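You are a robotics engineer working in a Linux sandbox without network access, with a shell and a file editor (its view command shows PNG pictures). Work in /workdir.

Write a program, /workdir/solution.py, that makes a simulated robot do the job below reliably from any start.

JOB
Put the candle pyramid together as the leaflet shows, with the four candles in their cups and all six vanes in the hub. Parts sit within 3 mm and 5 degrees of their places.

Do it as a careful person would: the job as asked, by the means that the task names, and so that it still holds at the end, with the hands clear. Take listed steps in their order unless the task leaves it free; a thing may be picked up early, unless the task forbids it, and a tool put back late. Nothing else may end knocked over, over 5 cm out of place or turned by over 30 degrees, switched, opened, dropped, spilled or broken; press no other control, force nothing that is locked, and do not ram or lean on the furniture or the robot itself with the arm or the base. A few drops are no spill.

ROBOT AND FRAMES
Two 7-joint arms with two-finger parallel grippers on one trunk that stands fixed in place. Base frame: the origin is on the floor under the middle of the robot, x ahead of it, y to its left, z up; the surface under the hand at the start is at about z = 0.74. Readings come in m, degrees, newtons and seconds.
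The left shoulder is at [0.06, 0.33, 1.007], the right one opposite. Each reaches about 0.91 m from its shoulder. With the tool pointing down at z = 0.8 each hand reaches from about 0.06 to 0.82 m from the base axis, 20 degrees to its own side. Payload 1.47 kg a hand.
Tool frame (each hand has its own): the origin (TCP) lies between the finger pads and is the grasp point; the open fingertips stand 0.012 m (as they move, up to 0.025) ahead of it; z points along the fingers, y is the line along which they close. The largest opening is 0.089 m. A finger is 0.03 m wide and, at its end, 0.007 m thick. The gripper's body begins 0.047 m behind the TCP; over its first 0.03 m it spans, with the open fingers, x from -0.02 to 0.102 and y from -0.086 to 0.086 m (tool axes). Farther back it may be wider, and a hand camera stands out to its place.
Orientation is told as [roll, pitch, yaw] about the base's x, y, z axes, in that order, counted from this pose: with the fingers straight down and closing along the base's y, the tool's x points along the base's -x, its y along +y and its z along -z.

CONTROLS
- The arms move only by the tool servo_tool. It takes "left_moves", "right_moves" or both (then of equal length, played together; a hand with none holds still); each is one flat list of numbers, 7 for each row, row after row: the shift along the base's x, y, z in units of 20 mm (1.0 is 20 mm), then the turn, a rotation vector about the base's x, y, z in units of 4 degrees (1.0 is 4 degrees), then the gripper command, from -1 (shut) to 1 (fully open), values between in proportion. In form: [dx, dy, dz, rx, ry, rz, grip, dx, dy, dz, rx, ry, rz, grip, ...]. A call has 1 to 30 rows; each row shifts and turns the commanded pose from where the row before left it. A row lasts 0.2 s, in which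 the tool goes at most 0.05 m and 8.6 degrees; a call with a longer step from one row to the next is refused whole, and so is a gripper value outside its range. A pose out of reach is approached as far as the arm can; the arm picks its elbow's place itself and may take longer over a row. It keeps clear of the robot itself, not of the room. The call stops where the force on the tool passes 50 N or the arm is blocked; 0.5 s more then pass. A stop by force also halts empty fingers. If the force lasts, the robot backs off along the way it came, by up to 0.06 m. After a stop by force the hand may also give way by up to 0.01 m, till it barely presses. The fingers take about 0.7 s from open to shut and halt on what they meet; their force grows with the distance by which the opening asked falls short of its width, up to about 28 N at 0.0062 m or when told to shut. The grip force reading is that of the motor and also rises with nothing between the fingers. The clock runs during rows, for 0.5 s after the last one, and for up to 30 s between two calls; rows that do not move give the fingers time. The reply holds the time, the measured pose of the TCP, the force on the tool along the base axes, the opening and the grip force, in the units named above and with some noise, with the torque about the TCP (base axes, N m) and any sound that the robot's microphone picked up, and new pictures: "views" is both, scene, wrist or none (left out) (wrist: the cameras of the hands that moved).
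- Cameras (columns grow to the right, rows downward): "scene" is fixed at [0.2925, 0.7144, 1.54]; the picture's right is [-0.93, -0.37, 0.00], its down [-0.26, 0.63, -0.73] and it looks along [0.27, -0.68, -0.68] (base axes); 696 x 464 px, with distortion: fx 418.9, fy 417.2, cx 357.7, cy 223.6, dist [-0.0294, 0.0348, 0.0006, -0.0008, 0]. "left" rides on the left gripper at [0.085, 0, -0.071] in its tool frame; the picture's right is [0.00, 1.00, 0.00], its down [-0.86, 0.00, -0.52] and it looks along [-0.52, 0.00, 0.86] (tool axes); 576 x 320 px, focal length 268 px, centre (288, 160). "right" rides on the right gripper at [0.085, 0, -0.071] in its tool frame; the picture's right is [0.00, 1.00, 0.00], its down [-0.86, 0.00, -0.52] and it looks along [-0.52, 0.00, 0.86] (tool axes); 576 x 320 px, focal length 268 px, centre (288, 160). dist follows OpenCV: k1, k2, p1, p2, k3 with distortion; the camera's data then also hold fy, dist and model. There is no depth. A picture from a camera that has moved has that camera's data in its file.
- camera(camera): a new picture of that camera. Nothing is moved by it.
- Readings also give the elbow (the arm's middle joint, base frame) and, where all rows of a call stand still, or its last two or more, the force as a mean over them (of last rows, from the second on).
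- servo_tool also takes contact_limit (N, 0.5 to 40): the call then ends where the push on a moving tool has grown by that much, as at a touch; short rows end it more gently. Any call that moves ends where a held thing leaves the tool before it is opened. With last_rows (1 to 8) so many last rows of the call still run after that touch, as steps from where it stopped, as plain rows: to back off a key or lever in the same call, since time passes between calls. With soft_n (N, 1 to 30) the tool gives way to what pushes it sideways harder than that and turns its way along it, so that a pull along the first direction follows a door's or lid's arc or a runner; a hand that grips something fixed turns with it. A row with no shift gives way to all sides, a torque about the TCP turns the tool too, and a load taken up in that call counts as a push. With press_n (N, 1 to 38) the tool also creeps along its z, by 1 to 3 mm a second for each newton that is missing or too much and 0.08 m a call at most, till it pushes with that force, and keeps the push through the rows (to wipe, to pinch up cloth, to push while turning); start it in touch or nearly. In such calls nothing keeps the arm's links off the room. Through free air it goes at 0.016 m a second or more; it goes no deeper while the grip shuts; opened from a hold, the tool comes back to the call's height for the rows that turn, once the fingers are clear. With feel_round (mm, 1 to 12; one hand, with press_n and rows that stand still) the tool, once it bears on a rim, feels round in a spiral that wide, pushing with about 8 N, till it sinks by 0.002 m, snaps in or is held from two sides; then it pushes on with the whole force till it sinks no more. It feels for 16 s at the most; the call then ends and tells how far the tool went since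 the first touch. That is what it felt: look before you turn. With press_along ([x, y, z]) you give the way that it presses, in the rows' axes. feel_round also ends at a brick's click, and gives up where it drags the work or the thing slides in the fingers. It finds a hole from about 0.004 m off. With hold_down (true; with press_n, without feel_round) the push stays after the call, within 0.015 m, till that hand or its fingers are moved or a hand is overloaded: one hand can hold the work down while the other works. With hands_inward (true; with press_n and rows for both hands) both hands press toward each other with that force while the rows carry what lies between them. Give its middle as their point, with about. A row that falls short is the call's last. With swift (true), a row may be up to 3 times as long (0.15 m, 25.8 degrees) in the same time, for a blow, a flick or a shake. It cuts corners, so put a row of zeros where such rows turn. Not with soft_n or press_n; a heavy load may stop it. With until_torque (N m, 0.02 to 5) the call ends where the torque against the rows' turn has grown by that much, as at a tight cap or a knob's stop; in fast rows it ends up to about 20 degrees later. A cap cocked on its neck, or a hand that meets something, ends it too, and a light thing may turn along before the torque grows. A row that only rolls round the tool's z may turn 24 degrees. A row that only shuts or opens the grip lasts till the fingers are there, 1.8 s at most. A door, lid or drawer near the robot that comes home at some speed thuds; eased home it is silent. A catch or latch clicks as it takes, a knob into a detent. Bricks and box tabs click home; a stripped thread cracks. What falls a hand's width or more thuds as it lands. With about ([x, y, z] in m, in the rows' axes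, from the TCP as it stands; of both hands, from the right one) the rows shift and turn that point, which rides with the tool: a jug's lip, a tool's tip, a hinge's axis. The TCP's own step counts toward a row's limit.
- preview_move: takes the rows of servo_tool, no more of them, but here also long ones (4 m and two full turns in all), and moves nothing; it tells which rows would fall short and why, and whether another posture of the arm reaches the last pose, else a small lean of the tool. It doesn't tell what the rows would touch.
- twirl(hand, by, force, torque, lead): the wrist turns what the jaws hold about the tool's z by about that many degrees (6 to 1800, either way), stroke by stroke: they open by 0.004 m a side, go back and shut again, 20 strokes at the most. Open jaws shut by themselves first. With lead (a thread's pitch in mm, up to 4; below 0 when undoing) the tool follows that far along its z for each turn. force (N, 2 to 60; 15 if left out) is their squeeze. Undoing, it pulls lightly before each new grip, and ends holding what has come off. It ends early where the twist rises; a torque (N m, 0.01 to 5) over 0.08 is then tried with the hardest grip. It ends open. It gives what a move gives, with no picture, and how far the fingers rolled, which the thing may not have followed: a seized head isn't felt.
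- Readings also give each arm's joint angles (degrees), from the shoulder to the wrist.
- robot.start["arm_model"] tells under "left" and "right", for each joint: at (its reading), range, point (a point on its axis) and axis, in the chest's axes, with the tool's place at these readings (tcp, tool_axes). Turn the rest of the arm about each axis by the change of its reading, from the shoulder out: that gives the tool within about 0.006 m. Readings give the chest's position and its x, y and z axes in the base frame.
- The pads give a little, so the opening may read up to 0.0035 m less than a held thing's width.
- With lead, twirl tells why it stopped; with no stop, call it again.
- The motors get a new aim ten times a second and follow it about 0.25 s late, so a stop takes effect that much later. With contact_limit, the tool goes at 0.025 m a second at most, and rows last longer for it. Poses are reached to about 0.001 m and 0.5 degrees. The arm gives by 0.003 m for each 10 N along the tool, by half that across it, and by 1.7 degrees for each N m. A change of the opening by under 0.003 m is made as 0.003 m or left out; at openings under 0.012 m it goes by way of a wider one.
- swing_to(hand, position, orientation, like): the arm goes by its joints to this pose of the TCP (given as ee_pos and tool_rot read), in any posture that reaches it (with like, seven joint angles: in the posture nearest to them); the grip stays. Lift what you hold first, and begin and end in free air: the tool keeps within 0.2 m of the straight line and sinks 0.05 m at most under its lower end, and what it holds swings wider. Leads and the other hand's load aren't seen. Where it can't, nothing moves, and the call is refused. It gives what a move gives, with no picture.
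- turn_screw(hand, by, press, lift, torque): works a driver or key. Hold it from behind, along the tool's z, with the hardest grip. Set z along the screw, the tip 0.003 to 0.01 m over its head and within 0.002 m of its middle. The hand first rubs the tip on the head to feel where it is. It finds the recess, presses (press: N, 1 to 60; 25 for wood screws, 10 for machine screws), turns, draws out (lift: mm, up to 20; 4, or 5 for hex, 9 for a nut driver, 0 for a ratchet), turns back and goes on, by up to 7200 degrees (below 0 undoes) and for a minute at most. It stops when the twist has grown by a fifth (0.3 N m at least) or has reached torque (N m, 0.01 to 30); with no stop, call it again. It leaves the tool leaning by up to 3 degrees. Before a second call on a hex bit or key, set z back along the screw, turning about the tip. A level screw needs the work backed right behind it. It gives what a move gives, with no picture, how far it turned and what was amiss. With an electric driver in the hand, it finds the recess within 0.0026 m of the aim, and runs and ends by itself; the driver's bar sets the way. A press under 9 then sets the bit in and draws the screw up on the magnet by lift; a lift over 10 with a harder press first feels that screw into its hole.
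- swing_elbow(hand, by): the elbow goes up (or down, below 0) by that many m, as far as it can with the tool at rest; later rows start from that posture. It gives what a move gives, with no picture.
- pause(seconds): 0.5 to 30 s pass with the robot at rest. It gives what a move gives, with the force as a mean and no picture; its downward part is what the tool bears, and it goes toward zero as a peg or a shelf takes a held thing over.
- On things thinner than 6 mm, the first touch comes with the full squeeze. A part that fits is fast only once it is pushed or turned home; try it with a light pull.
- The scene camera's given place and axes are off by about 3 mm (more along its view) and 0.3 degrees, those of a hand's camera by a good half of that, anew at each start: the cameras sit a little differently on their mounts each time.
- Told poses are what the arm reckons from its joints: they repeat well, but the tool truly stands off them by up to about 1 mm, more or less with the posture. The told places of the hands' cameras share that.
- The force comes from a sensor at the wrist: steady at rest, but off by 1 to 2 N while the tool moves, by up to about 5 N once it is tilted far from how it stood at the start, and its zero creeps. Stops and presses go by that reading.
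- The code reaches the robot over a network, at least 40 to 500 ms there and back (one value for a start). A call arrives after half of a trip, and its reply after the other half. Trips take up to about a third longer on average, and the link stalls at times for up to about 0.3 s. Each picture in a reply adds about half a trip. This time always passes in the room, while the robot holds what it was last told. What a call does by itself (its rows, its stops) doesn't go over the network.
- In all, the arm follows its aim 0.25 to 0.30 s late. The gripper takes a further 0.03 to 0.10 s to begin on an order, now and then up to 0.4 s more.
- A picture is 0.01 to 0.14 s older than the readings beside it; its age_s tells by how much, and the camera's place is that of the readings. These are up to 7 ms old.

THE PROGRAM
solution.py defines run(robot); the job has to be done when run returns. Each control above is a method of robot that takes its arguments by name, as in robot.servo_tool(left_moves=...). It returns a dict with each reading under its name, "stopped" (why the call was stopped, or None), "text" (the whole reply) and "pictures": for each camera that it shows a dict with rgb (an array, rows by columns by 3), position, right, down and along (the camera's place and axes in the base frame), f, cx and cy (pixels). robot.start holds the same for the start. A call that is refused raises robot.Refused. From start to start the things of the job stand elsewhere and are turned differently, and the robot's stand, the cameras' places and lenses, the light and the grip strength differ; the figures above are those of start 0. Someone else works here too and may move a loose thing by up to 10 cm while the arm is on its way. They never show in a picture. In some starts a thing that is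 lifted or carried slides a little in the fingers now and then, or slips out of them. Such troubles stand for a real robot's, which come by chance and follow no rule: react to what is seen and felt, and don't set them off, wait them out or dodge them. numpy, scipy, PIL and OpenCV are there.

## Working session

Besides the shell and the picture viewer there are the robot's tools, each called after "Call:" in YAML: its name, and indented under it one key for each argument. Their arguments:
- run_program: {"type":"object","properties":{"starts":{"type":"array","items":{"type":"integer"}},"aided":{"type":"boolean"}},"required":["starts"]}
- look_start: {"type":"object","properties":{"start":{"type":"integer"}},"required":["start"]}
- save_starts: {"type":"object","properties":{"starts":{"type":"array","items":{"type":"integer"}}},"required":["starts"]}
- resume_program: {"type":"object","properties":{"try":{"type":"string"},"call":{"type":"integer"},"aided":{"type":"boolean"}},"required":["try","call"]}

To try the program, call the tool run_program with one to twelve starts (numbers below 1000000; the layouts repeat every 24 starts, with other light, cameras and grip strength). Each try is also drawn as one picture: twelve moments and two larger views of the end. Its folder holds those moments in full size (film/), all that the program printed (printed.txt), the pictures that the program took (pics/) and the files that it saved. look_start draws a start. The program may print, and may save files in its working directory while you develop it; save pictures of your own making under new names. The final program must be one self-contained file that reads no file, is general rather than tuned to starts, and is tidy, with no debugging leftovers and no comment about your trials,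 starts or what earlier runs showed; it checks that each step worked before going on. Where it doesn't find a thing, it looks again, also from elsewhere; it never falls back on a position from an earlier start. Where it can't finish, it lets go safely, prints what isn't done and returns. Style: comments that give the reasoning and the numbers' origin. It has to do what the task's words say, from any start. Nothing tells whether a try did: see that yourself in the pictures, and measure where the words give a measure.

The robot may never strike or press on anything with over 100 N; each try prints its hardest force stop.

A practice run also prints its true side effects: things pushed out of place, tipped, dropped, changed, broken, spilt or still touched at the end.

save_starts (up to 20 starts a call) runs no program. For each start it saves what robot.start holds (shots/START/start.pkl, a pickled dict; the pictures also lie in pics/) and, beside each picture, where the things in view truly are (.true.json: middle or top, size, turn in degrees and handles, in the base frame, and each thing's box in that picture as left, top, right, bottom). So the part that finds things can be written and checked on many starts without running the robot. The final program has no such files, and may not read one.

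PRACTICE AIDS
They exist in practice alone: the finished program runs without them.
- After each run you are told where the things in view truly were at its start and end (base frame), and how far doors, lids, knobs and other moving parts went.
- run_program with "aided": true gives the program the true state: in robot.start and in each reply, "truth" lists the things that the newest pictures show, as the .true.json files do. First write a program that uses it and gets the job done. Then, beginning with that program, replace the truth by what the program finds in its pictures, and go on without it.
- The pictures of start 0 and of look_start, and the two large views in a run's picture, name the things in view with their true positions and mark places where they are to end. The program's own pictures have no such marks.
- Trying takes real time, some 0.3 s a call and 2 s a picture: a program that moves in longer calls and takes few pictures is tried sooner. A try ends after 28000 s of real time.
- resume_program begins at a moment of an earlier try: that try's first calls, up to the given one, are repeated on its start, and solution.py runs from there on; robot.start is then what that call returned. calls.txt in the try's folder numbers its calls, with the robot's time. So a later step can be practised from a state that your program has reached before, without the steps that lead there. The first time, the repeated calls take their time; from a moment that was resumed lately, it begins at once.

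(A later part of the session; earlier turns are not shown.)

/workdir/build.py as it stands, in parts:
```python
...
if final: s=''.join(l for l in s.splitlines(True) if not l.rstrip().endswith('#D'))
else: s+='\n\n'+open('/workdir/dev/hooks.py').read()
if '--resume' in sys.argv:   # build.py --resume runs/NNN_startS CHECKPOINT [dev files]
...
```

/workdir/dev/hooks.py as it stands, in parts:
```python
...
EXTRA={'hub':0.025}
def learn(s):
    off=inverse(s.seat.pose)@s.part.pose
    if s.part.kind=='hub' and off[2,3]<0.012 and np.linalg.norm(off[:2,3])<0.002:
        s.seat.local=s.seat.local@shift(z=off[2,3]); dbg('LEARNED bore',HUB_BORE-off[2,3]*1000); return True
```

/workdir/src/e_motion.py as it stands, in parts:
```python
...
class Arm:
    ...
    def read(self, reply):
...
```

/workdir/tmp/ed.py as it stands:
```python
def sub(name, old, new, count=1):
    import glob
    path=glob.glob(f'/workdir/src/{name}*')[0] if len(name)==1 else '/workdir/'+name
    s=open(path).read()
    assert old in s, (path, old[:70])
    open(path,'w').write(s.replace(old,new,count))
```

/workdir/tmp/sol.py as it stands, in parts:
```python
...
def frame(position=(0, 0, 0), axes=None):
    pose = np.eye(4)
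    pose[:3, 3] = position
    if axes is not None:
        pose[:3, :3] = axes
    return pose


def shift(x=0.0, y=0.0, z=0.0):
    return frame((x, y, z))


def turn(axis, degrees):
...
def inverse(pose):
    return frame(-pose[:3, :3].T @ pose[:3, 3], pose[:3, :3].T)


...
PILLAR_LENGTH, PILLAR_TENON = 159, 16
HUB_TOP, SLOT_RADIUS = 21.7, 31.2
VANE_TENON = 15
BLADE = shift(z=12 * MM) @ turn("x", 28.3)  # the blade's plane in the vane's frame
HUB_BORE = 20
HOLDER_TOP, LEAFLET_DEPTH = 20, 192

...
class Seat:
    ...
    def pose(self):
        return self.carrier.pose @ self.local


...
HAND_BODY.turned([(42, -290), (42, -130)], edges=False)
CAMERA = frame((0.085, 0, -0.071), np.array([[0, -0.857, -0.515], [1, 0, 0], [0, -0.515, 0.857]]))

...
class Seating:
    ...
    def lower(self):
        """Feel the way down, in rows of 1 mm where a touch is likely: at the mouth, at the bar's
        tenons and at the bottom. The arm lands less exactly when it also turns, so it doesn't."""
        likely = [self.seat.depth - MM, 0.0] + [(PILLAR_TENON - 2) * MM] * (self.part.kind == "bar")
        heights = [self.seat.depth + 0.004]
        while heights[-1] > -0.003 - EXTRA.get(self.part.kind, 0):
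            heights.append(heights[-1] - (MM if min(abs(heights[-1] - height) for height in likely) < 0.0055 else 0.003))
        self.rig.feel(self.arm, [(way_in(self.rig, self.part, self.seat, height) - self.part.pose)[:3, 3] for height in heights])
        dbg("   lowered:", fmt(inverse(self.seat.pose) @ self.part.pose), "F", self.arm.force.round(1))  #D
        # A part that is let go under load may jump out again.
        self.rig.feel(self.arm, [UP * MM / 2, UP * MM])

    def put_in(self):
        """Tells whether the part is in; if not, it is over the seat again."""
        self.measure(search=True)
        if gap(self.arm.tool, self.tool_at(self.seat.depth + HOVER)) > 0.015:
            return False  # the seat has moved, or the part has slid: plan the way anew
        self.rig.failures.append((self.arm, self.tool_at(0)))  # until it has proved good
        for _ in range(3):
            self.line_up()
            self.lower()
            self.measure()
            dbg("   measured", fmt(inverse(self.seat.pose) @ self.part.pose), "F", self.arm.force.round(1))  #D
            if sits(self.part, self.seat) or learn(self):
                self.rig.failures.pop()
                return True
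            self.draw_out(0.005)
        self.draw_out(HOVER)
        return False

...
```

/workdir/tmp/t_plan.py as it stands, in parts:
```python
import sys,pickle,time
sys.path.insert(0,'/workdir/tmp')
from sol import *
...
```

```bash
cd /workdir && grep -v "^         rows\|try \|seat vane" runs/018_start23/log.txt | cut -c1-190 | awk 'NR>135' | sed -n '163,305p'
```

```text
CHECKPOINT 8 seated 11 t 1210.1 cpu 44
take vane left price 4.5 grip [84.4, -22.7, -0.2, -61.3, -13.5, 8.1] w 2 second 
    fit 102 views [85] offs []
       vane      sup 0.74 n 362 fill 0.98 d [0.0, -0.6, 0.8, 1.3, 0.9, -1.4] T [0.8, 0.3, 0.7] tilt 79.3/80.0
    fit 103 views [86, 87] offs [[-0.2, -0.5, -0.1]]
       vane      sup 0.74 n 487 fill 0.96 d [1.8, 0.3, 3.1, 0.4, 1.5, 0.0] T [-0.3, 0.6, -0.4] tilt 70.4/70.0
      guess hub [-0.2, -1.1, 0.8, -0.6, 0.3, 0.3] [0.69, 0.43, 0.39, 0.64, 0.34]
    fit 104 views [88, 89] offs [[1.8, -0.2, -0.1]]
       vane      sup 0.74 n 521 fill 0.59 d [-0.3, -0.3, 1.0, 0.0, 0.2, -0.3] T [0.1, -0.4, -0.4] tilt 1.9/2.0
       hub       sup 0.89 n 476 fill 0.72 d [0.1, 0.6, -0.6, 0.3, 1.6, -0.1] T [-0.1, -0.7, 0.1] tilt 1.7/2.0
       bar       sup 0.86 n 271 fill 0.81 d [-0.4, 0.2, -1.0, 0.0, 0.0, 0.0] T [-0.4, -0.7, -0.4] tilt 0.1/0.0
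       base      sup 0.76 n 214 fill 0.68 d [-1.0, -0.3, -0.7, 0.0, 0.1, -0.2] T [0.7, -1.3, -1.2] tilt 0.1/0.0
       vane      sup 0.74 n 596 fill 0.55 d [0.2, -0.3, 1.1, -0.9, 3.4, -0.2] T [1.0, -0.6, 0.2] tilt 5.1/5.0
    fit 105 views [90, 91] offs [[1.6, 0.0, -0.3]]
       vane      sup 0.74 n 527 fill 0.52 d [-0.3, 0.2, 0.1, -0.1, 0.1, 0.2] T [0.4, -0.5, -0.0] tilt 1.8/2.0
       hub       sup 0.86 n 480 fill 0.69 d [0.4, 0.4, -0.7, 0.3, 1.4, -0.1] T [0.2, -0.8, 0.4] tilt 1.5/2.0
       bar       sup 0.86 n 294 fill 0.81 d [-0.7, -0.1, -0.8, -0.1, 0.0, 0.1] T [-0.4, -0.8, -0.0] tilt 0.1/0.0
       base      sup 0.72 n 247 fill 0.70 d [-0.3, -0.2, -0.6, 0.0, 0.0, 0.0] T [1.1, -1.4, -1.1] tilt 0.0/0.0
       vane      sup 0.82 n 395 fill 0.74 d [0.4, -0.3, 1.0, -1.1, 3.5, -0.1] T [1.2, -0.6, 0.6] tilt 5.1/5.0
   lowered: [0.5, -0.9, -0.1, 0.3, -0.1, 0.0] F [-0.7  1.   0.9]
    fit 106 views [92, 93] offs [[1.3, 0.0, -0.1]]
       vane      sup 0.76 n 491 fill 0.60 d [-0.4, 0.1, 0.6, 0.6, 0.3, -0.4] T [0.1, -1.2, -0.3] tilt 2.3/2.0
       hub       sup 0.86 n 424 fill 0.73 d [0.5, 0.0, -0.7, 0.0, 1.3, 0.0] T [-0.1, -1.6, 0.3] tilt 1.4/2.0
       bar       sup 0.88 n 324 fill 0.88 d [-0.6, 0.5, -0.8, -0.1, 0.0, 0.0] T [0.1, -0.4, -0.2] tilt 0.1/0.0
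       base      sup 0.72 n 251 fill 0.69 d [0.1, 0.1, -0.7, 0.1, 0.1, 0.0] T [1.0, -1.4, -1.2] tilt 0.1/0.0
       vane      sup 0.79 n 338 fill 0.80 d [0.4, -0.1, 1.0, -1.3, 4.0, -0.6] T [1.1, -1.5, 0.1] tilt 5.6/5.0
   measured [-0.6, -0.2, 0.8, 1.1, -0.6, 0.2] F [-1.   1.   0.2]
      guess hub [-0.6, 0.8, 0.6, -0.5, 0.3, -0.4] [0.57, 0.4, 0.44, 0.42, 0.58]
    fit 107 views [94, 95] offs [[1.4, 0.2, -0.3]]
       vane      sup 0.57 n 549 fill 0.56 d [0.6, -1.1, 0.5, -6.3, 0.6, -0.3] T [1.7, 0.5, 2.7] tilt 5.4/5.0
       hub       sup 0.88 n 426 fill 0.85 d [0.5, 0.3, -0.7, 0.0, 1.0, -0.4] T [0.2, -1.8, 0.3] tilt 1.2/2.0
       bar       sup 0.86 n 388 fill 0.80 d [-0.4, 0.3, -1.2, -0.1, 0.0, 0.1] T [-0.4, -0.7, -0.0] tilt 0.1/0.0
       base      sup 0.77 n 315 fill 0.73 d [0.3, 0.3, -0.2, 0.1, 0.0, 0.0] T [0.5, -1.4, -0.7] tilt 0.1/0.0
       vane      sup 0.71 n 520 fill 0.64 d [0.4, 0.2, 0.6, -0.9, 3.7, 0.6] T [-0.0, -1.5, 0.4] tilt 5.0/5.0
   SEATED vane [0.6, -1.1, 0.5, -6.3, 0.6, -0.3] 0.56557053
TROUBLE the vane hasn't stayed in its seat
CHECKPOINT 9 seated 11 t 1315.3 cpu 47
    fit 108 views [101, 107, 100, 106] offs [[0.6, 0.4, 0.0], [0.4, -0.2, 0.2], [0.8, 0.3, -0.1]]
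       base      sup 0.73 n1403 fill 0.91 d [1.3, -0.3, 0.2, 0.0, 0.0, 0.4] T [-0.1, -0.1, -0.3] tilt 0.0/0.0
    fit 109 views [97, 98, 100] offs [[-0.5, -0.2, 0.3], [-0.2, 0.0, 0.5]]
       pillar block sup 0.89 n 489 fill 0.99 d [0.1, 0.1, 0.1, 0.0, 0.0, 0.0] 
    fit 110 views [96, 101, 97, 100] offs [[0.4, -0.5, -0.1], [-0.1, 0.8, 0.1], [-0.1, -0.8, 0.1]]
       candle block sup 0.77 n 655 fill 0.97 d [-0.6, -0.6, -0.2, 0.0, 0.0, 0.0] 
    fit 111 views [107, 101, 106] offs [[-0.1, 1.9, 0.4], [-0.5, 0.4, 0.4]]
       vane      sup 0.90 n 578 fill 0.98 d [-2.7, -0.4, -5.0, -4.5, 5.1, 1.0] T [-1.0, 0.0, -2.3] tilt 4.7/5.0
    fit 112 views [107, 102, 101, 106] offs [[-0.1, -0.0, 0.3], [-0.8, -0.2, -0.1], [-0.4, -0.2, -1.1]]
       rack      sup 0.71 n1612 fill 0.96 d [0.7, 1.3, -0.6, 0.0, 0.0, -0.1] 
    fit 113 views [99, 100, 105, 98] offs [[0.2, -0.3, -0.3], [0.7, 0.3, -0.1], [-0.3, 0.2, -0.0]]
       rest      sup 0.88 n 801 fill 1.00 d [0.3, 0.0, -0.2, 0.0, 0.0, 0.1] 
    fit 114 views [101, 107, 100, 96] offs [[0.0, 0.0, 0.0], [0.0, 0.0, 0.0], [-0.2, -0.1, -0.2]]
       candle    sup 0.96 n  92 fill 0.96 d [-0.2, 0.2, -1.2, 0.3, -0.3, 0.0] T [-1.1, 0.1, 1.5] tilt 0.4/0.0
    fit 115 views [101, 107, 100] offs [[0.3, 0.5, -0.1], [0.2, -0.0, 0.1]]
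       turntable sup 0.95 n 244 fill 0.95 d [-0.1, 0.0, 0.1, 0.3, 0.6, 0.0] T [0.1, -0.8, 0.8] tilt 0.7/1.0
    fit 116 views [101, 107, 100] offs [[0.4, 0.0, -0.2], [-0.1, -0.3, 0.1]]
       bar       sup 0.80 n 415 fill 0.90 d [-0.4, 0.5, -1.6, -0.1, 0.0, -0.2] T [-0.9, 0.6, -0.2] tilt 0.1/0.0
    fit 117 views [101, 107, 100, 106] offs [[0.0, 0.0, 0.0], [-0.0, 0.0, 0.0], [0.0, -0.1, -0.0]]
       candle    sup 0.83 n 116 fill 0.95 d [0.1, 0.1, 0.0, 0.3, -0.5, 0.0] T [-0.8, 0.5, 2.7] tilt 0.5/0.0
    fit 118 views [107, 101, 106, 100] offs [[-0.4, -0.1, -0.0], [0.0, 0.0, 0.0], [0.1, 0.2, 0.0]]
       candle    sup 0.79 n 187 fill 0.96 d [-1.4, 1.5, 0.0, 1.0, 1.0, 0.0] T [0.6, -0.3, 2.6] tilt 1.4/0.0
    fit 119 views [101, 107, 100, 106] offs [[0.0, 0.0, 0.0], [-0.0, 3.6, 0.1], [-0.1, -0.0, -0.0]]
       candle    sup 0.85 n 261 fill 0.82 d [-2.3, -2.2, -0.7, 1.3, -2.2, 0.0] T [-3.3, -3.4, 1.9] tilt 2.5/0.0
    fit 120 views [101, 100, 107, 106] offs [[0.1, -0.4, 0.3], [0.8, 0.0, -0.1], [0.7, -0.3, -0.2]]
       pillar    sup 0.81 n 627 fill 0.96 d [0.1, 0.1, 0.1, 0.1, 0.0, 0.0] T [-0.5, 0.5, 0.1] tilt 0.1/0.0
    fit 121 views [107, 101, 106] offs [[-0.5, 0.3, 0.3], [1.0, 0.5, -0.4]]
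       pillar    sup 0.79 n 250 fill 0.99 d [0.2, 0.3, -0.3, -0.3, 0.0, 0.0] T [0.1, 0.2, -0.4] tilt 0.3/0.0
      guess hub [0.7, 0.7, 0.9, 1.0, -0.2, -0.5] [0.7, 0.44, 0.39, 0.72, 0.72]
    fit 122 views [101, 107, 100] offs [[0.6, -2.3, 0.1], [-1.4, -0.4, -0.0]]
       hub       sup 0.83 n 325 fill 0.87 d [0.4, 1.4, -3.9, -0.1, 1.2, -6.0] T [-1.0, 0.4, -3.3] tilt 1.4/2.0
    fit 123 views [101, 107, 100] offs [[-0.4, 0.4, -0.2], [-0.6, 0.2, 0.3]]
       tree      sup 0.68 n 269 fill 0.84 d [0.4, 0.1, 0.4, 0.3, 0.8, 0.0] T [0.2, -0.2, 1.2] tilt 0.9/1.0
    fit 124 views [107, 101, 106, 100] offs [[0.6, -0.6, -0.4], [0.0, 0.5, -0.0], [2.2, 1.5, -0.5]]
       vane      sup 0.32 n 620 fill 0.88 d [0.0, 0.2, 0.1, -0.6, 7.4, 3.3] T [-0.6, -4.0, -6.7] tilt 9.3/5.0
   GONE vane [0.519 0.002 0.956] True
   found vane 0.86 [0.281 0.228 0.767]
    fit 125 views [101, 107, 119, 113] offs [[0.5, 0.4, -0.1], [0.9, -0.0, 0.1], [0.1, -0.3, 0.3]]
       base      sup 0.67 n1603 fill 0.83 d [0.0, 0.0, 0.2, 0.0, 0.0, -0.1] T [-0.0, -0.2, -0.3] tilt 0.0/0.0
    fit 126 views [97, 98, 110, 109] offs [[-0.5, -0.2, 0.3], [-0.2, 0.2, -0.0], [-0.1, -0.2, 0.1]]
       pillar block sup 0.89 n 635 fill 0.98 d [0.0, 0.0, -0.1, 0.0, 0.0, 0.0] 
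    fit 127 views [108, 96, 101, 97] offs [[-0.4, -0.4, -0.4], [-0.0, -1.1, 0.1], [-0.5, 0.3, 0.0]]
       candle block sup 0.75 n 699 fill 0.96 d [0.4, 0.7, -0.2, 0.0, 0.0, 0.0] 
    fit 128 views [107, 119, 113, 101] offs [[1.9, 0.9, 0.3], [1.5, 1.0, -0.1], [-0.3, 2.0, 0.2]]
       vane      sup 0.88 n1087 fill 0.96 d [0.0, 0.0, 0.1, 0.0, 0.2, -0.1] T [-1.0, 0.1, -2.3] tilt 4.7/5.0
    fit 129 views [114, 107, 119, 113] offs [[0.7, 0.5, -0.1], [0.1, 0.2, 0.1], [-0.2, -0.3, -0.2]]
       rack      sup 0.66 n1653 fill 0.96 d [-0.6, -0.5, 0.3, 0.0, 0.0, 0.0] 
    fit 130 views [99, 100, 112, 118] offs [[0.2, -0.3, -0.3], [0.1, -0.4, -0.1], [0.5, 0.5, 0.2]]
       rest      sup 0.81 n 844 fill 0.99 d [0.0, 0.0, 0.1, -0.1, 0.0, 0.0] 
    fit 131 views [119, 113, 101, 107] offs [[-0.6, 0.7, -0.0], [0.0, 0.0, 0.0], [0.0, 0.0, 0.0]]
       candle    sup 0.93 n 202 fill 0.46 d [2.3, 2.2, -0.8, -2.9, 4.7, 0.0] T [-3.0, 7.0, 1.7] tilt 5.6/0.0
    fit 132 views [101, 119, 107, 113] offs [[0.3, 0.1, 0.1], [0.3, 0.5, -0.1], [-0.3, -0.2, 0.1]]
       turntable sup 0.91 n 304 fill 0.95 d [0.0, -0.1, 0.2, -0.1, 0.4, 0.0] T [-0.5, -0.6, 0.8] tilt 0.4/1.0
    fit 133 views [101, 119, 107, 113] offs [[1.2, -0.5, -0.5], [0.4, -0.0, -0.1], [0.6, -0.5, -0.4]]
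       bar       sup 0.73 n 682 fill 0.93 d [-0.4, 0.5, -1.9, -0.1, 0.1, -0.1] T [-0.9, 0.5, -0.4] tilt 0.1/0.0
    fit 134 views [101, 119, 108, 107] offs [[0.6, 0.0, 0.0], [-0.1, -0.2, -0.1], [0.0, 0.0, 0.0]]
       candle    sup 0.89 n 258 fill 0.94 d [0.7, 0.0, -0.6, 0.2, -0.4, 0.0] T [-0.4, 0.7, 2.2] tilt 0.4/0.0
    fit 135 views [107, 101, 119, 113] offs [[-0.7, -0.6, -0.1], [0.1, 0.3, 0.0], [0.4, 0.3, 0.0]]
       candle    sup 0.90 n 304 fill 0.85 d [-2.7, 1.2, -1.2, 0.9, 2.5, 0.0] T [0.9, -0.0, 1.4] tilt 2.6/0.0
    fit 136 views [101, 107, 100, 106] offs [[-1.4, 0.1, -0.1], [0.0, 3.6, 0.1], [-0.1, -0.1, -0.0]]
       candle    sup 0.63 n 366 fill 0.62 d [-2.5, -2.0, -0.9, 1.3, -1.9, 0.0] T [-3.3, -3.3, 1.7] tilt 2.3/0.0
    fit 137 views [101, 100, 107, 119] offs [[0.3, -0.3, 0.2], [0.8, 0.1, -0.2], [0.3, 0.0, 0.1]]
       pillar    sup 0.78 n 449 fill 0.97 d [0.0, 0.1, 0.3, 0.1, 0.0, 0.0] T [-0.6, 0.4, 0.3] tilt 0.1/0.0
    fit 138 views [119, 113, 107, 101] offs [[-0.3, -0.4, -0.0], [0.5, 0.0, -0.2], [-0.2, 0.1, 0.1]]
       pillar    sup 0.74 n 326 fill 0.90 d [0.3, 0.2, 0.3, -0.2, 0.0, 0.0] T [0.0, 0.2, 0.2] tilt 0.3/0.0
      guess hub [0.6, -1.7, 1.4, -0.2, 0.5, 72.7] [0.33, 0.35, 0.37, 0.36, 0.39, 0.37, 0.4, 0.42, 0.43, 0.45]
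    fit 139 views [101, 119, 113, 107] offs [[2.0, 0.3, -0.2], [1.2, 0.6, 0.0], [1.1, -2.8, 0.3]]
       hub       sup 0.49 n 497 fill 0.62 d [-0.2, 0.2, -5.1, -0.9, 2.3, -7.9] T [-1.7, -0.7, -6.9] tilt 3.2/2.0
    fit 140 views [101, 119, 107, 113] offs [[0.3, 0.1, 0.0], [-0.5, 0.3, -0.1], [-0.1, -0.2, 0.0]]
       tree      sup 0.78 n 192 fill 0.61 d [0.1, 0.0, -0.3, 0.2, 0.0, 0.0] T [0.4, -0.5, 0.5] tilt 0.6/1.0
   found vane 0.82 [0.275 0.225 0.763]
TROUBLE found no way to take up the next part
CHECKPOINT 10 seated 10 t 1435.2 cpu 65
    fit 141 views [125, 131, 124, 130] offs [[0.7, 0.5, -0.3], [0.3, -0.1, 0.4], [0.5, 0.7, 0.0]]
       base      sup 0.61 n1737 fill 0.73 d [-0.3, 0.0, 0.0, 0.0, 0.1, 0.1] T [0.1, -0.4, -0.5] tilt 0.1/0.0
    fit 142 views [121, 122, 124] offs [[-0.4, -0.3, 0.2], [-0.3, -0.1, 0.6]]
       pillar block sup 0.89 n 489 fill 0.98 d [0.1, 0.0, 0.1, 0.0, 0.0, 0.0] 
    fit 143 views [120, 125, 121, 124] offs [[0.1, -0.9, -0.1], [-0.4, 0.6, 0.0], [-0.4, -1.0, 0.3]]
       candle block sup 0.76 n 656 fill 0.96 d [0.1, -0.5, 0.2, 0.0, 0.0, 0.0] 
    fit 144 views [131, 125, 130] offs [[-0.2, 1.9, 0.5], [-0.7, 0.5, 0.7]]
       vane      sup 0.90 n 624 fill 0.98 d [0.1, -0.2, -0.4, 0.0, 0.1, 0.0] T [-0.9, -0.1, -2.6] tilt 4.8/5.0
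    fit 145 views [131, 126, 125, 130] offs [[-0.3, -0.1, 0.5], [-0.8, -0.5, -0.1], [-0.8, -0.2, -1.0]]
       rack      sup 0.69 n1712 fill 0.96 d [0.9, 0.5, -0.4, 0.0, 0.0, -0.1] 
    fit 146 views [123, 124, 129, 122] offs [[0.4, -0.3, -0.1], [0.6, 0.4, -0.1], [-0.1, 0.2, -0.1]]
       rest      sup 0.87 n 801 fill 0.99 d [-0.2, 0.1, 0.0, 0.0, 0.0, 0.0] 
    fit 147 views [125, 131, 124, 120] offs [[0.0, 0.0, 0.0], [0.0, 0.0, 0.0], [-0.0, 0.0, -0.2]]
       candle    sup 0.96 n  92 fill 0.95 d [0.0, 0.1, -1.0, 0.1, -0.1, 0.0] T [-0.8, 0.2, 1.5] tilt 0.1/0.0
    fit 148 views [125, 131, 124] offs [[0.2, 0.6, -0.1], [-0.1, 0.0, 0.3]]
       turntable sup 0.88 n 271 fill 0.88 d [-0.1, 0.0, 0.2, 0.4, 0.7, 0.0] T [0.5, -1.0, 0.7] tilt 0.8/1.0
    fit 149 views [125, 131, 124] offs [[0.5, 0.1, -0.4], [-0.3, -0.1, 0.1]]
       bar       sup 0.76 n 426 fill 0.82 d [-0.3, 0.5, -1.5, -0.1, 0.0, -0.2] T [-0.7, 0.3, -0.2] tilt 0.1/0.0
    fit 150 views [125, 131, 124, 130] offs [[0.0, 0.0, 0.0], [-0.1, 0.2, 0.0], [-0.0, -0.1, -0.0]]
       candle    sup 0.90 n 117 fill 0.93 d [0.0, 0.5, 0.0, 0.9, -0.7, 0.0] T [-0.9, 0.1, 2.6] tilt 1.1/0.0
    fit 151 views [131, 125, 130, 124] offs [[0.5, 0.2, 0.0], [0.2, -1.7, -0.0], [0.4, 0.7, 0.0]]
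       candle    sup 0.57 n 292 fill 0.57 d [-0.7, -0.3, 0.1, -0.9, 1.2, 0.0] T [-0.2, -0.5, 2.5] tilt 1.5/0.0
    fit 152 views [125, 131, 124, 130] offs [[0.0, -0.0, 0.0], [0.0, 3.8, 0.1], [-0.4, 0.3, 0.0]]
       candle    sup 0.63 n 359 fill 0.63 d [-2.6, -1.9, -0.5, 1.9, -1.6, 0.0] T [-3.0, -3.6, 2.0] tilt 2.4/0.0
    fit 153 views [125, 124, 131, 130] offs [[-0.1, -0.4, 0.3], [0.9, -0.0, -0.2], [0.4, -0.2, -0.2]]
       pillar    sup 0.80 n 615 fill 0.96 d [0.1, 0.2, 0.0, 0.0, 0.0, 0.0] T [-0.3, 0.1, -0.1] tilt 0.1/0.0
    fit 154 views [131, 125, 130, 124] offs [[-0.4, 0.1, 0.2], [1.5, 0.6, -0.8], [-0.2, 0.2, 0.1]]
       pillar    sup 0.68 n 319 fill 0.99 d [0.1, 0.2, -0.6, -0.3, 0.0, 0.0] T [0.2, 0.1, -0.9] tilt 0.3/0.0
      guess hub [1.0, -1.9, 3.3, 0.1, -0.2, 52.0] [0.26, 0.24, 0.25, 0.21, 0.21, 0.27, 0.24, 0.23, 0.27, 0.31]
    fit 155 views [125, 131, 124] offs [[1.8, -1.9, -1.2], [-1.0, 1.1, 0.2]]
       hub       sup 0.25 n 592 fill 0.63 d [0.5, -1.0, -3.4, 0.3, 2.5, -1.2] T [-2.8, -0.4, -14.3] tilt 8.4/2.0
   GONE hub [ 0.456 -0.045  0.952] True
    fit 156 views [125, 131, 124] offs [[-0.3, 0.4, -0.3], [-0.9, 0.2, 0.4]]
```

```bash
cd /workdir && cat tmp/t_plan.py && cat > tmp/e1.py <<'EOF'
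import sys; sys.path.insert(0,'/workdir/tmp')
from ed import sub
sub('a','''    return frame(-pose[:3, :3].T @ pose[:3, 3], pose[:3, :3].T)''','''    return np.linalg.inv(pose)  # a mere transpose would let rounding errors grow with each correction''')
sub('b','''CAMERA = frame((0.085, 0, -0.071), np.array([[0, -0.857, -0.515], [1, 0, 0], [0, -0.515, 0.857]]))''',
'''CAMERA = shift(0.085, 0, -0.071) @ turn("y", -31) @ turn("z", 90)  # from the task''')
sub('b','HUB_BORE = 20\n','')
sub('b','HUB_TOP, SLOT_RADIUS = 21.7, 31.2','HUB_TOP, HUB_BORE, SLOT_RADIUS = 21.7, 38, 31.2')
sub('h',' - EXTRA.get(self.part.kind, 0)','')
sub('h',' or learn(self)','')
s=open('/workdir/dev/hooks.py').read(); s=s[:s.index("EXTRA=")]; open('/workdir/dev/hooks.py','w').write(s)
EOF
python3 tmp/e1.py; grep -n "rows\|lowered" runs/018_start23/log.txt | sed -n '1,75p' | cut -c1-170
```

```text
import sys,pickle,time
sys.path.insert(0,'/workdir/tmp')
from sol import *
class Fake: pass
def make(s):
    r=Fake();r.start=pickle.load(open(f'/workdir/shots/{s}/start.pkl','rb'))
    rig=Rig(r);P,rig.mat=pickle.load(open(f'/workdir/tmp/parts{s}.pkl','rb'))
    rig.parts=[Part(k,p) for k,p in P]
    for a in rig.arms: a.tool=a.rest
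    for p in rig.all_of('vane'):
        if tilt(p.pose)>10: p.pose=shift(z=TABLE-carry(p.pose,p.shape.corners)[:,2].min())@p.pose
    return rig
def lean(g): return round(float(np.degrees(np.arctan2(g.tool[2,0],-g.tool[2,2]))))
if __name__=='__main__':
  for s in map(int,sys.argv[1:]):
    rig=make(s);out=[];t0=time.time()
    for v in rig.all_of('vane'):
        for plan in early_move(rig,v): out.append('EARLY%s'%v.middle[:2].round(2));v.pose=plan.stop;out.append(str(v.middle[:2].round(2)))
    for kind in STEPS:
        while (seats:=free_seats(rig,kind)):
            loose=[p for p in rig.all_of(kind) if not p.seat]
            plan=next(iter(Planner(rig,loose[0],seats).plans(loose)),None)
            if not plan:
                p=loose[0]
                out.append('**NO %s at %s**'%(kind,p.middle[:2].round(2)));p.seat=seats[0];p.pose=seats[0].pose;continue
            tag='%s%s%s'%(kind[:2],plan.arm.name[0].upper(),'~' if plan.grip.rough else '')
            if plan.stop is not None:
                plan.part.pose=plan.stop;out.append(tag+'_STOP%s:%.1f'%(plan.part.middle[:2].round(2),plan.price));continue
            arm=rig.other(plan.arm) if plan.second else plan.arm;g=plan.second or plan.grip
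            g0=min(grips(kind),key=lambda x:min(np.abs(S@x.tool-g.tool).max() for S in symmetries(kind)))
            c=seat_costs(rig,arm,plan.part,seats,[g0]);_,i,j=ranked(c)[0]
            plan.part.seat=seats[i];plan.part.pose=seats[i].pose@spins(kind)[j]
            if plan.price>(3.5 if not plan.second else 6) or plan.grip.rough: out.append('%s%s%d:%.1f'%(tag,'>' if plan.second else '',lean(g0),plan.price))
    print(s,'%.0fs'%(time.time()-t0),' '.join(out),flush=True)
3:         rows left 21 err [0.9, 0.1, 0.1, -0.1, -0.2, -0.1] F [ 0.5  0.  -0.2] w 88.9   t 709.8
4:         rows right 30 err [-0.2, 0.5, 0.5, -0.2, 0.0, 0.2] F [-0.8  0.7  0. ] w 31.5   t 716.7
5:         rows right 2 err [-0.4, 0.0, 0.3, 0.2, -0.1, 0.1] F [-0.4  0.9  0.2] w 31.5   t 717.9
6:         rows left 16 err [0.3, 0.3, 0.5, 0.1, 0.3, -0.1] F [0.2 0.2 0.2] w 41.0   t 722.1
10:         rows left 5 err [-0.3, -0.4, -0.3, 0.2, 0.1, 0.3] F [0.3 0.2 0.2] w 41.0   t 724.2
11:         rows left 12 err [0.5, 0.7, 0.1, 0.0, 0.0, 0.0] F [0.5 0.2 0. ] w 41.0   t 727.4
12:         rows left 3 err [-0.1, -0.1, -0.1, 0.1, 0.0, 0.0] F [0.4 0.1 0.1] w 20.1   t 729.1
13:         rows left 9 err [0.5, -0.2, 0.8, -0.1, 0.0, 0.0] F [ 0.4  0.1 -0.9] w 20.1   t 731.7
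14:         rows left 19 err [-0.1, -1.1, 0.0, 0.0, -0.1, 0.1] F [ 0.3  0.1 -0.7] w 20.1   t 737.1
15:         rows right 14 err [0.7, -0.3, -0.3, -0.3, 0.1, 0.0] F [-0.8  0.4 -0.2] w 88.5   t 741.0
20:         rows left 7 err [0.3, 0.0, -0.7, -0.2, -0.1, -0.1] F [ 0.5  0.2 -0.8] w 20.1   t 744.1
25:         rows left 30 err [-1.2, 1.0, -2.8, 0.0, 0.0, 0.0] F [0.3 0.2 0.5] w 20.1  stopped in row 30 (left hand): the force on the tool changed by as much as  t 751.8
26:   lowered: [-0.4, -1.0, -18.0, -0.3, -0.1, 0.3] F [0.3 0.2 0.5]
27:         rows left 2 err [0.0, -0.1, 0.4, 0.1, 0.0, 0.0] F [ 0.3  0.3 -0.5] w 20.1   t 753.0
34:         rows left 3 err [0.0, 0.1, -0.2, -0.1, 0.0, 0.0] F [0.2 0.2 0.1] w 37.6   t 755.2
35:         rows left 11 err [0.0, 0.2, 0.0, 0.0, 0.0, 0.0] F [ 0.2  0.1 -0.2] w 37.6   t 758.1
43:         rows right 14 err [-0.2, 0.7, 0.2, 0.0, -0.2, 0.0] F [-0.7  0.8  0.2] w 88.5   t 763.4
44:         rows left 13 err [0.1, -0.8, 0.1, 0.4, -0.2, -0.1] F [ 0.2  0.4 -0.2] w 28.5   t 767.0
48:         rows left 7 err [-0.6, 0.5, -0.4, -0.1, 0.4, 0.3] F [ 0.3  0.3 -0.3] w 25.5   t 772.0
52:         rows left 5 err [0.4, -0.2, 0.0, 0.0, -0.2, 0.0] F [ 0.4  0.4 -0.2] w 25.5   t 774.0
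53:         rows left 12 err [-0.3, 0.8, -0.6, 0.0, 0.0, 0.0] F [0.3 0.2 0.1] w 25.1   t 777.2
54:         rows left 3 err [0.1, 0.1, 0.0, -0.1, 0.0, 0.2] F [ 0.6 -0.2 -0.2] w 12.5   t 779.1
55:         rows left 9 err [0.6, 0.0, -0.2, -0.1, -0.1, -0.2] F [ 0.2  0.3 -2.2] w 12.5   t 781.7
61:         rows left 30 err [1.4, -0.2, 0.2, 0.1, 0.3, -0.3] F [ 1.1  0.7 -0.7] w 17.5   t 789.9
62:         rows left 14 err [1.2, 14.0, -23.7, -0.1, 0.1, 0.0] F [-0.5  2.2 -0.1] w 17.9  stopped in row 6 (left hand): the force on the tool changed by as much as w t 7
63:         rows left 4 err [0.0, -0.5, -0.3, 0.0, 0.0, 0.0] F [-0.4  2.4 -0.5] w 17.5   t 793.3
64:         rows left 3 err [-0.1, -0.4, -0.5, 0.0, 0.0, 0.0] F [ 0.6  0.3 -0.1] w 25.8   t 795.0
65:         rows left 11 err [0.5, 0.2, -0.6, 0.1, -0.2, 0.0] F [ 0.5  0.  -0.3] w 25.8   t 797.9
67:         rows left 30 err [0.5, 0.6, -0.1, -0.1, 0.0, 0.1] F [ 0.4  0.3 -0.5] w 29.3 ELB [ -93. -122.  -45.]  t 805.5
68:         rows left 1 err [-0.1, 0.0, -0.2, 0.0, 0.1, 0.1] F [ 0.2  0.2 -0.2] w 29.3   t 807.4
74:         rows left 14 err [-0.5, -0.5, -0.8, 0.1, 0.2, -0.1] F [ 0.4  0.4 -0.2] w 29.3 ELB [-66. 234. -83.]  t 811.5
75:         rows left 1 err [0.0, 0.4, 0.2, 0.0, -0.1, 0.1] F [ 0.4  0.3 -0.2] w 29.3 ELB [-63. 126. -26.]  t 812.9
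76:         rows right 3 err [0.0, 0.0, -0.1, 0.0, 0.0, 0.0] F [-0.6  0.6  0.2] w 88.5   t 814.3
77:         rows right 10 err [-0.2, 0.1, 0.0, -0.2, 0.0, -0.2] F [-0.7  0.8  0.2] w 88.5   t 817.2
78:         rows right 7 err [0.2, -0.5, 0.3, 0.2, -0.1, 0.0] F [-0.7  1.1  0.3] w 88.5   t 819.9
79:         rows right 7 err [0.0, -0.2, -0.1, 0.3, 0.1, 0.1] F [-0.8  1.3  0.1] w 88.5   t 822.5
80:         rows right 10 err [-0.5, 0.2, -0.7, -0.4, -0.2, 0.2] F [-0.7  0.9  0.3] w 88.5   t 825.7
81:         rows right 7 err [-0.6, -0.4, 0.4, -0.2, 0.4, 0.0] F [-0.7  0.8  0.3] w 88.5   t 828.3
82:         rows right 7 err [0.4, 0.2, -0.6, 0.1, -0.1, 0.0] F [-0.6  1.2  0.3] w 88.5   t 831.0
83:         rows right 15 err [1.1, 0.0, 0.3, 0.2, -0.2, 0.0] F [-0.7  0.9  0.1] w 88.5 ELB [-50. -84. -12.]  t 835.3
84:         rows left 3 err [0.0, 0.0, 0.0, 0.0, 0.0, 0.0] F [ 0.5  0.4 -0.3] w 88.9 ELB [-63. 128. -26.]  t 837.3
85:         rows left 10 err [-0.5, -0.1, 0.4, -0.1, -0.1, 0.0] F [ 0.3  0.2 -0.1] w 88.9 ELB [ -8. 169. -41.]  t 840.3
86:         rows left 1 err [0.5, -0.3, -0.2, -0.1, -0.1, 0.0] F [ 0.4  0.5 -0.2] w 88.9   t 841.9
87:         rows left 7 err [0.2, 0.0, 0.3, 0.0, 0.0, -0.1] F [ 0.3  0.5 -0.1] w 88.9   t 844.6
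88:         rows left 7 err [-0.2, 0.1, -0.5, 0.1, -0.2, 0.0] F [0.2 0.5 0.1] w 88.9   t 847.2
89:         rows left 10 err [0.2, -0.3, -0.5, 0.1, 0.1, -0.2] F [0.5 0.5 0. ] w 88.9   t 850.5
90:         rows left 7 err [-0.1, 0.7, 0.0, -0.2, 0.1, 0.3] F [ 0.2  0.6 -0.3] w 88.9   t 853.1
91:         rows left 7 err [0.0, -1.0, 0.4, 0.3, -0.1, 0.1] F [ 0.3  0.5 -0.2] w 88.9   t 855.7
92:         rows left 15 err [0.0, -0.1, -0.3, -0.2, 0.2, -0.4] F [0.2 0.2 0. ] w 88.9 ELB [-72. 203. -64.]  t 860.0
93:         rows left 1 err [0.1, 1.3, 0.4, 0.0, 0.0, 0.1] F [0.4 0.5 0.1] w 88.9 ELB [-55. 101. -17.]  t 861.4
173:         rows right 3 err [0.0, 0.0, -0.1, 0.0, 0.0, 0.0] F [-0.7  0.7  0.4] w 88.5 ELB [-49. -84. -12.]  t 869.2
174:         rows right 9 err [0.0, 0.1, 0.1, 0.0, 0.1, -0.1] F [-0.8  0.8  0.3] w 88.5   t 871.9
175:         rows right 9 err [0.5, 0.5, -0.4, 0.1, 0.0, 0.0] F [-0.8  1.2  0.6] w 88.5   t 875.0
176:         rows right 8 err [-0.2, 0.0, 0.5, 0.1, 0.0, 0.2] F [-0.8  1.   0.5] w 88.5   t 877.8
177:         rows right 8 err [0.1, -1.1, -0.6, -0.2, -0.1, -0.2] F [-1.   1.2  0.4] w 88.5   t 880.7
178:         rows right 9 err [0.2, 0.2, 0.1, 0.0, 0.0, 0.0] F [-0.9  1.1  0.4] w 88.5   t 883.7
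179:         rows right 10 err [-1.1, -0.2, 0.5, 0.1, 0.4, 0.0] F [-0.7  1.   0.3] w 88.5   t 887.0
180:         rows right 19 err [0.6, 0.3, -0.6, 0.2, -0.4, -0.1] F [-0.8  0.9  0.3] w 88.5   t 892.3
181:         rows left 3 err [-0.1, -0.1, 0.0, 0.0, 0.0, 0.0] F [0.3 0.5 0.1] w 88.9 ELB [-56. 102. -17.]  t 893.6
182:         rows left 9 err [-0.5, 0.4, -0.3, 0.4, -0.2, 0.3] F [0.4 0.6 0.2] w 88.9 ELB [ 11. 105. -16.]  t 896.4
183:         rows left 1 err [0.1, 0.0, 0.1, -0.1, -0.1, 0.0] F [0.3 0.5 0.1] w 88.9   t 897.9
184:         rows left 9 err [0.7, -0.8, 0.5, -0.1, 0.1, -0.1] F [ 0.5  0.8 -0.1] w 88.9 ELB [-18.  80. -11.]  t 901.0
185:         rows left 8 err [0.7, 0.1, 0.1, 0.3, 0.0, -0.2] F [ 0.3  0.7 -0.1] w 88.9   t 903.8
186:         rows left 8 err [-0.4, 0.9, 0.0, -0.3, 0.0, 0.2] F [ 0.3  0.7 -0.2] w 88.9   t 906.7
187:         rows left 9 err [-0.1, 0.8, -0.8, -0.1, 0.2, 0.2] F [0.2 0.7 0.1] w 88.9   t 909.8
188:         rows left 10 err [-0.7, -1.1, 0.6, 0.5, -0.1, -0.3] F [ 0.2  0.8 -0.3] w 88.9 ELB [56. 45. -8.]  t 913.1
189:         rows left 19 err [0.4, -0.5, -0.4, -0.5, 0.2, 0.3] F [0.4 0.4 0. ] w 88.9 ELB [-72. 181. -52.]  t 918.4
190:         rows left 1 err [0.1, 0.6, -0.2, 0.0, -0.1, 0.1] F [0.5 0.3 0. ] w 88.9 ELB [-62. 116. -23.]  t 919.8
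242:         rows left 30 err [-0.2, -0.3, 1.3, 0.0, -0.2, -0.3] F [ 0.4  0.7 -0.2] w 36.1   t 931.8
243:         rows left 6 err [-0.5, -0.4, -0.1, -0.1, 0.0, 0.1] F [0.3 0.7 0. ] w 36.1   t 933.7
247:         rows left 6 err [-0.1, 0.1, 0.1, 0.2, -0.1, -0.1] F [0.2 0.4 0. ] w 36.1   t 936.0
248:         rows left 12 err [-0.3, -0.1, -0.5, 0.0, 0.0, 0.0] F [0.2 0.5 0. ] w 36.1   t 939.1
249:         rows left 3 err [0.1, -0.1, -0.2, 0.0, 0.0, 0.0] F [0.  0.7 0. ] w 14.1   t 940.9
250:         rows left 9 err [0.0, 0.1, 0.1, 0.0, 0.0, 0.0] F [ 0.4  0.6 -0.2] w 13.7   t 943.5
251:         rows left 4 err [0.5, -0.5, -0.4, -0.1, 0.0, -0.1] F [ 0.4  0.6 -0.3] w 13.7   t 945.2
```

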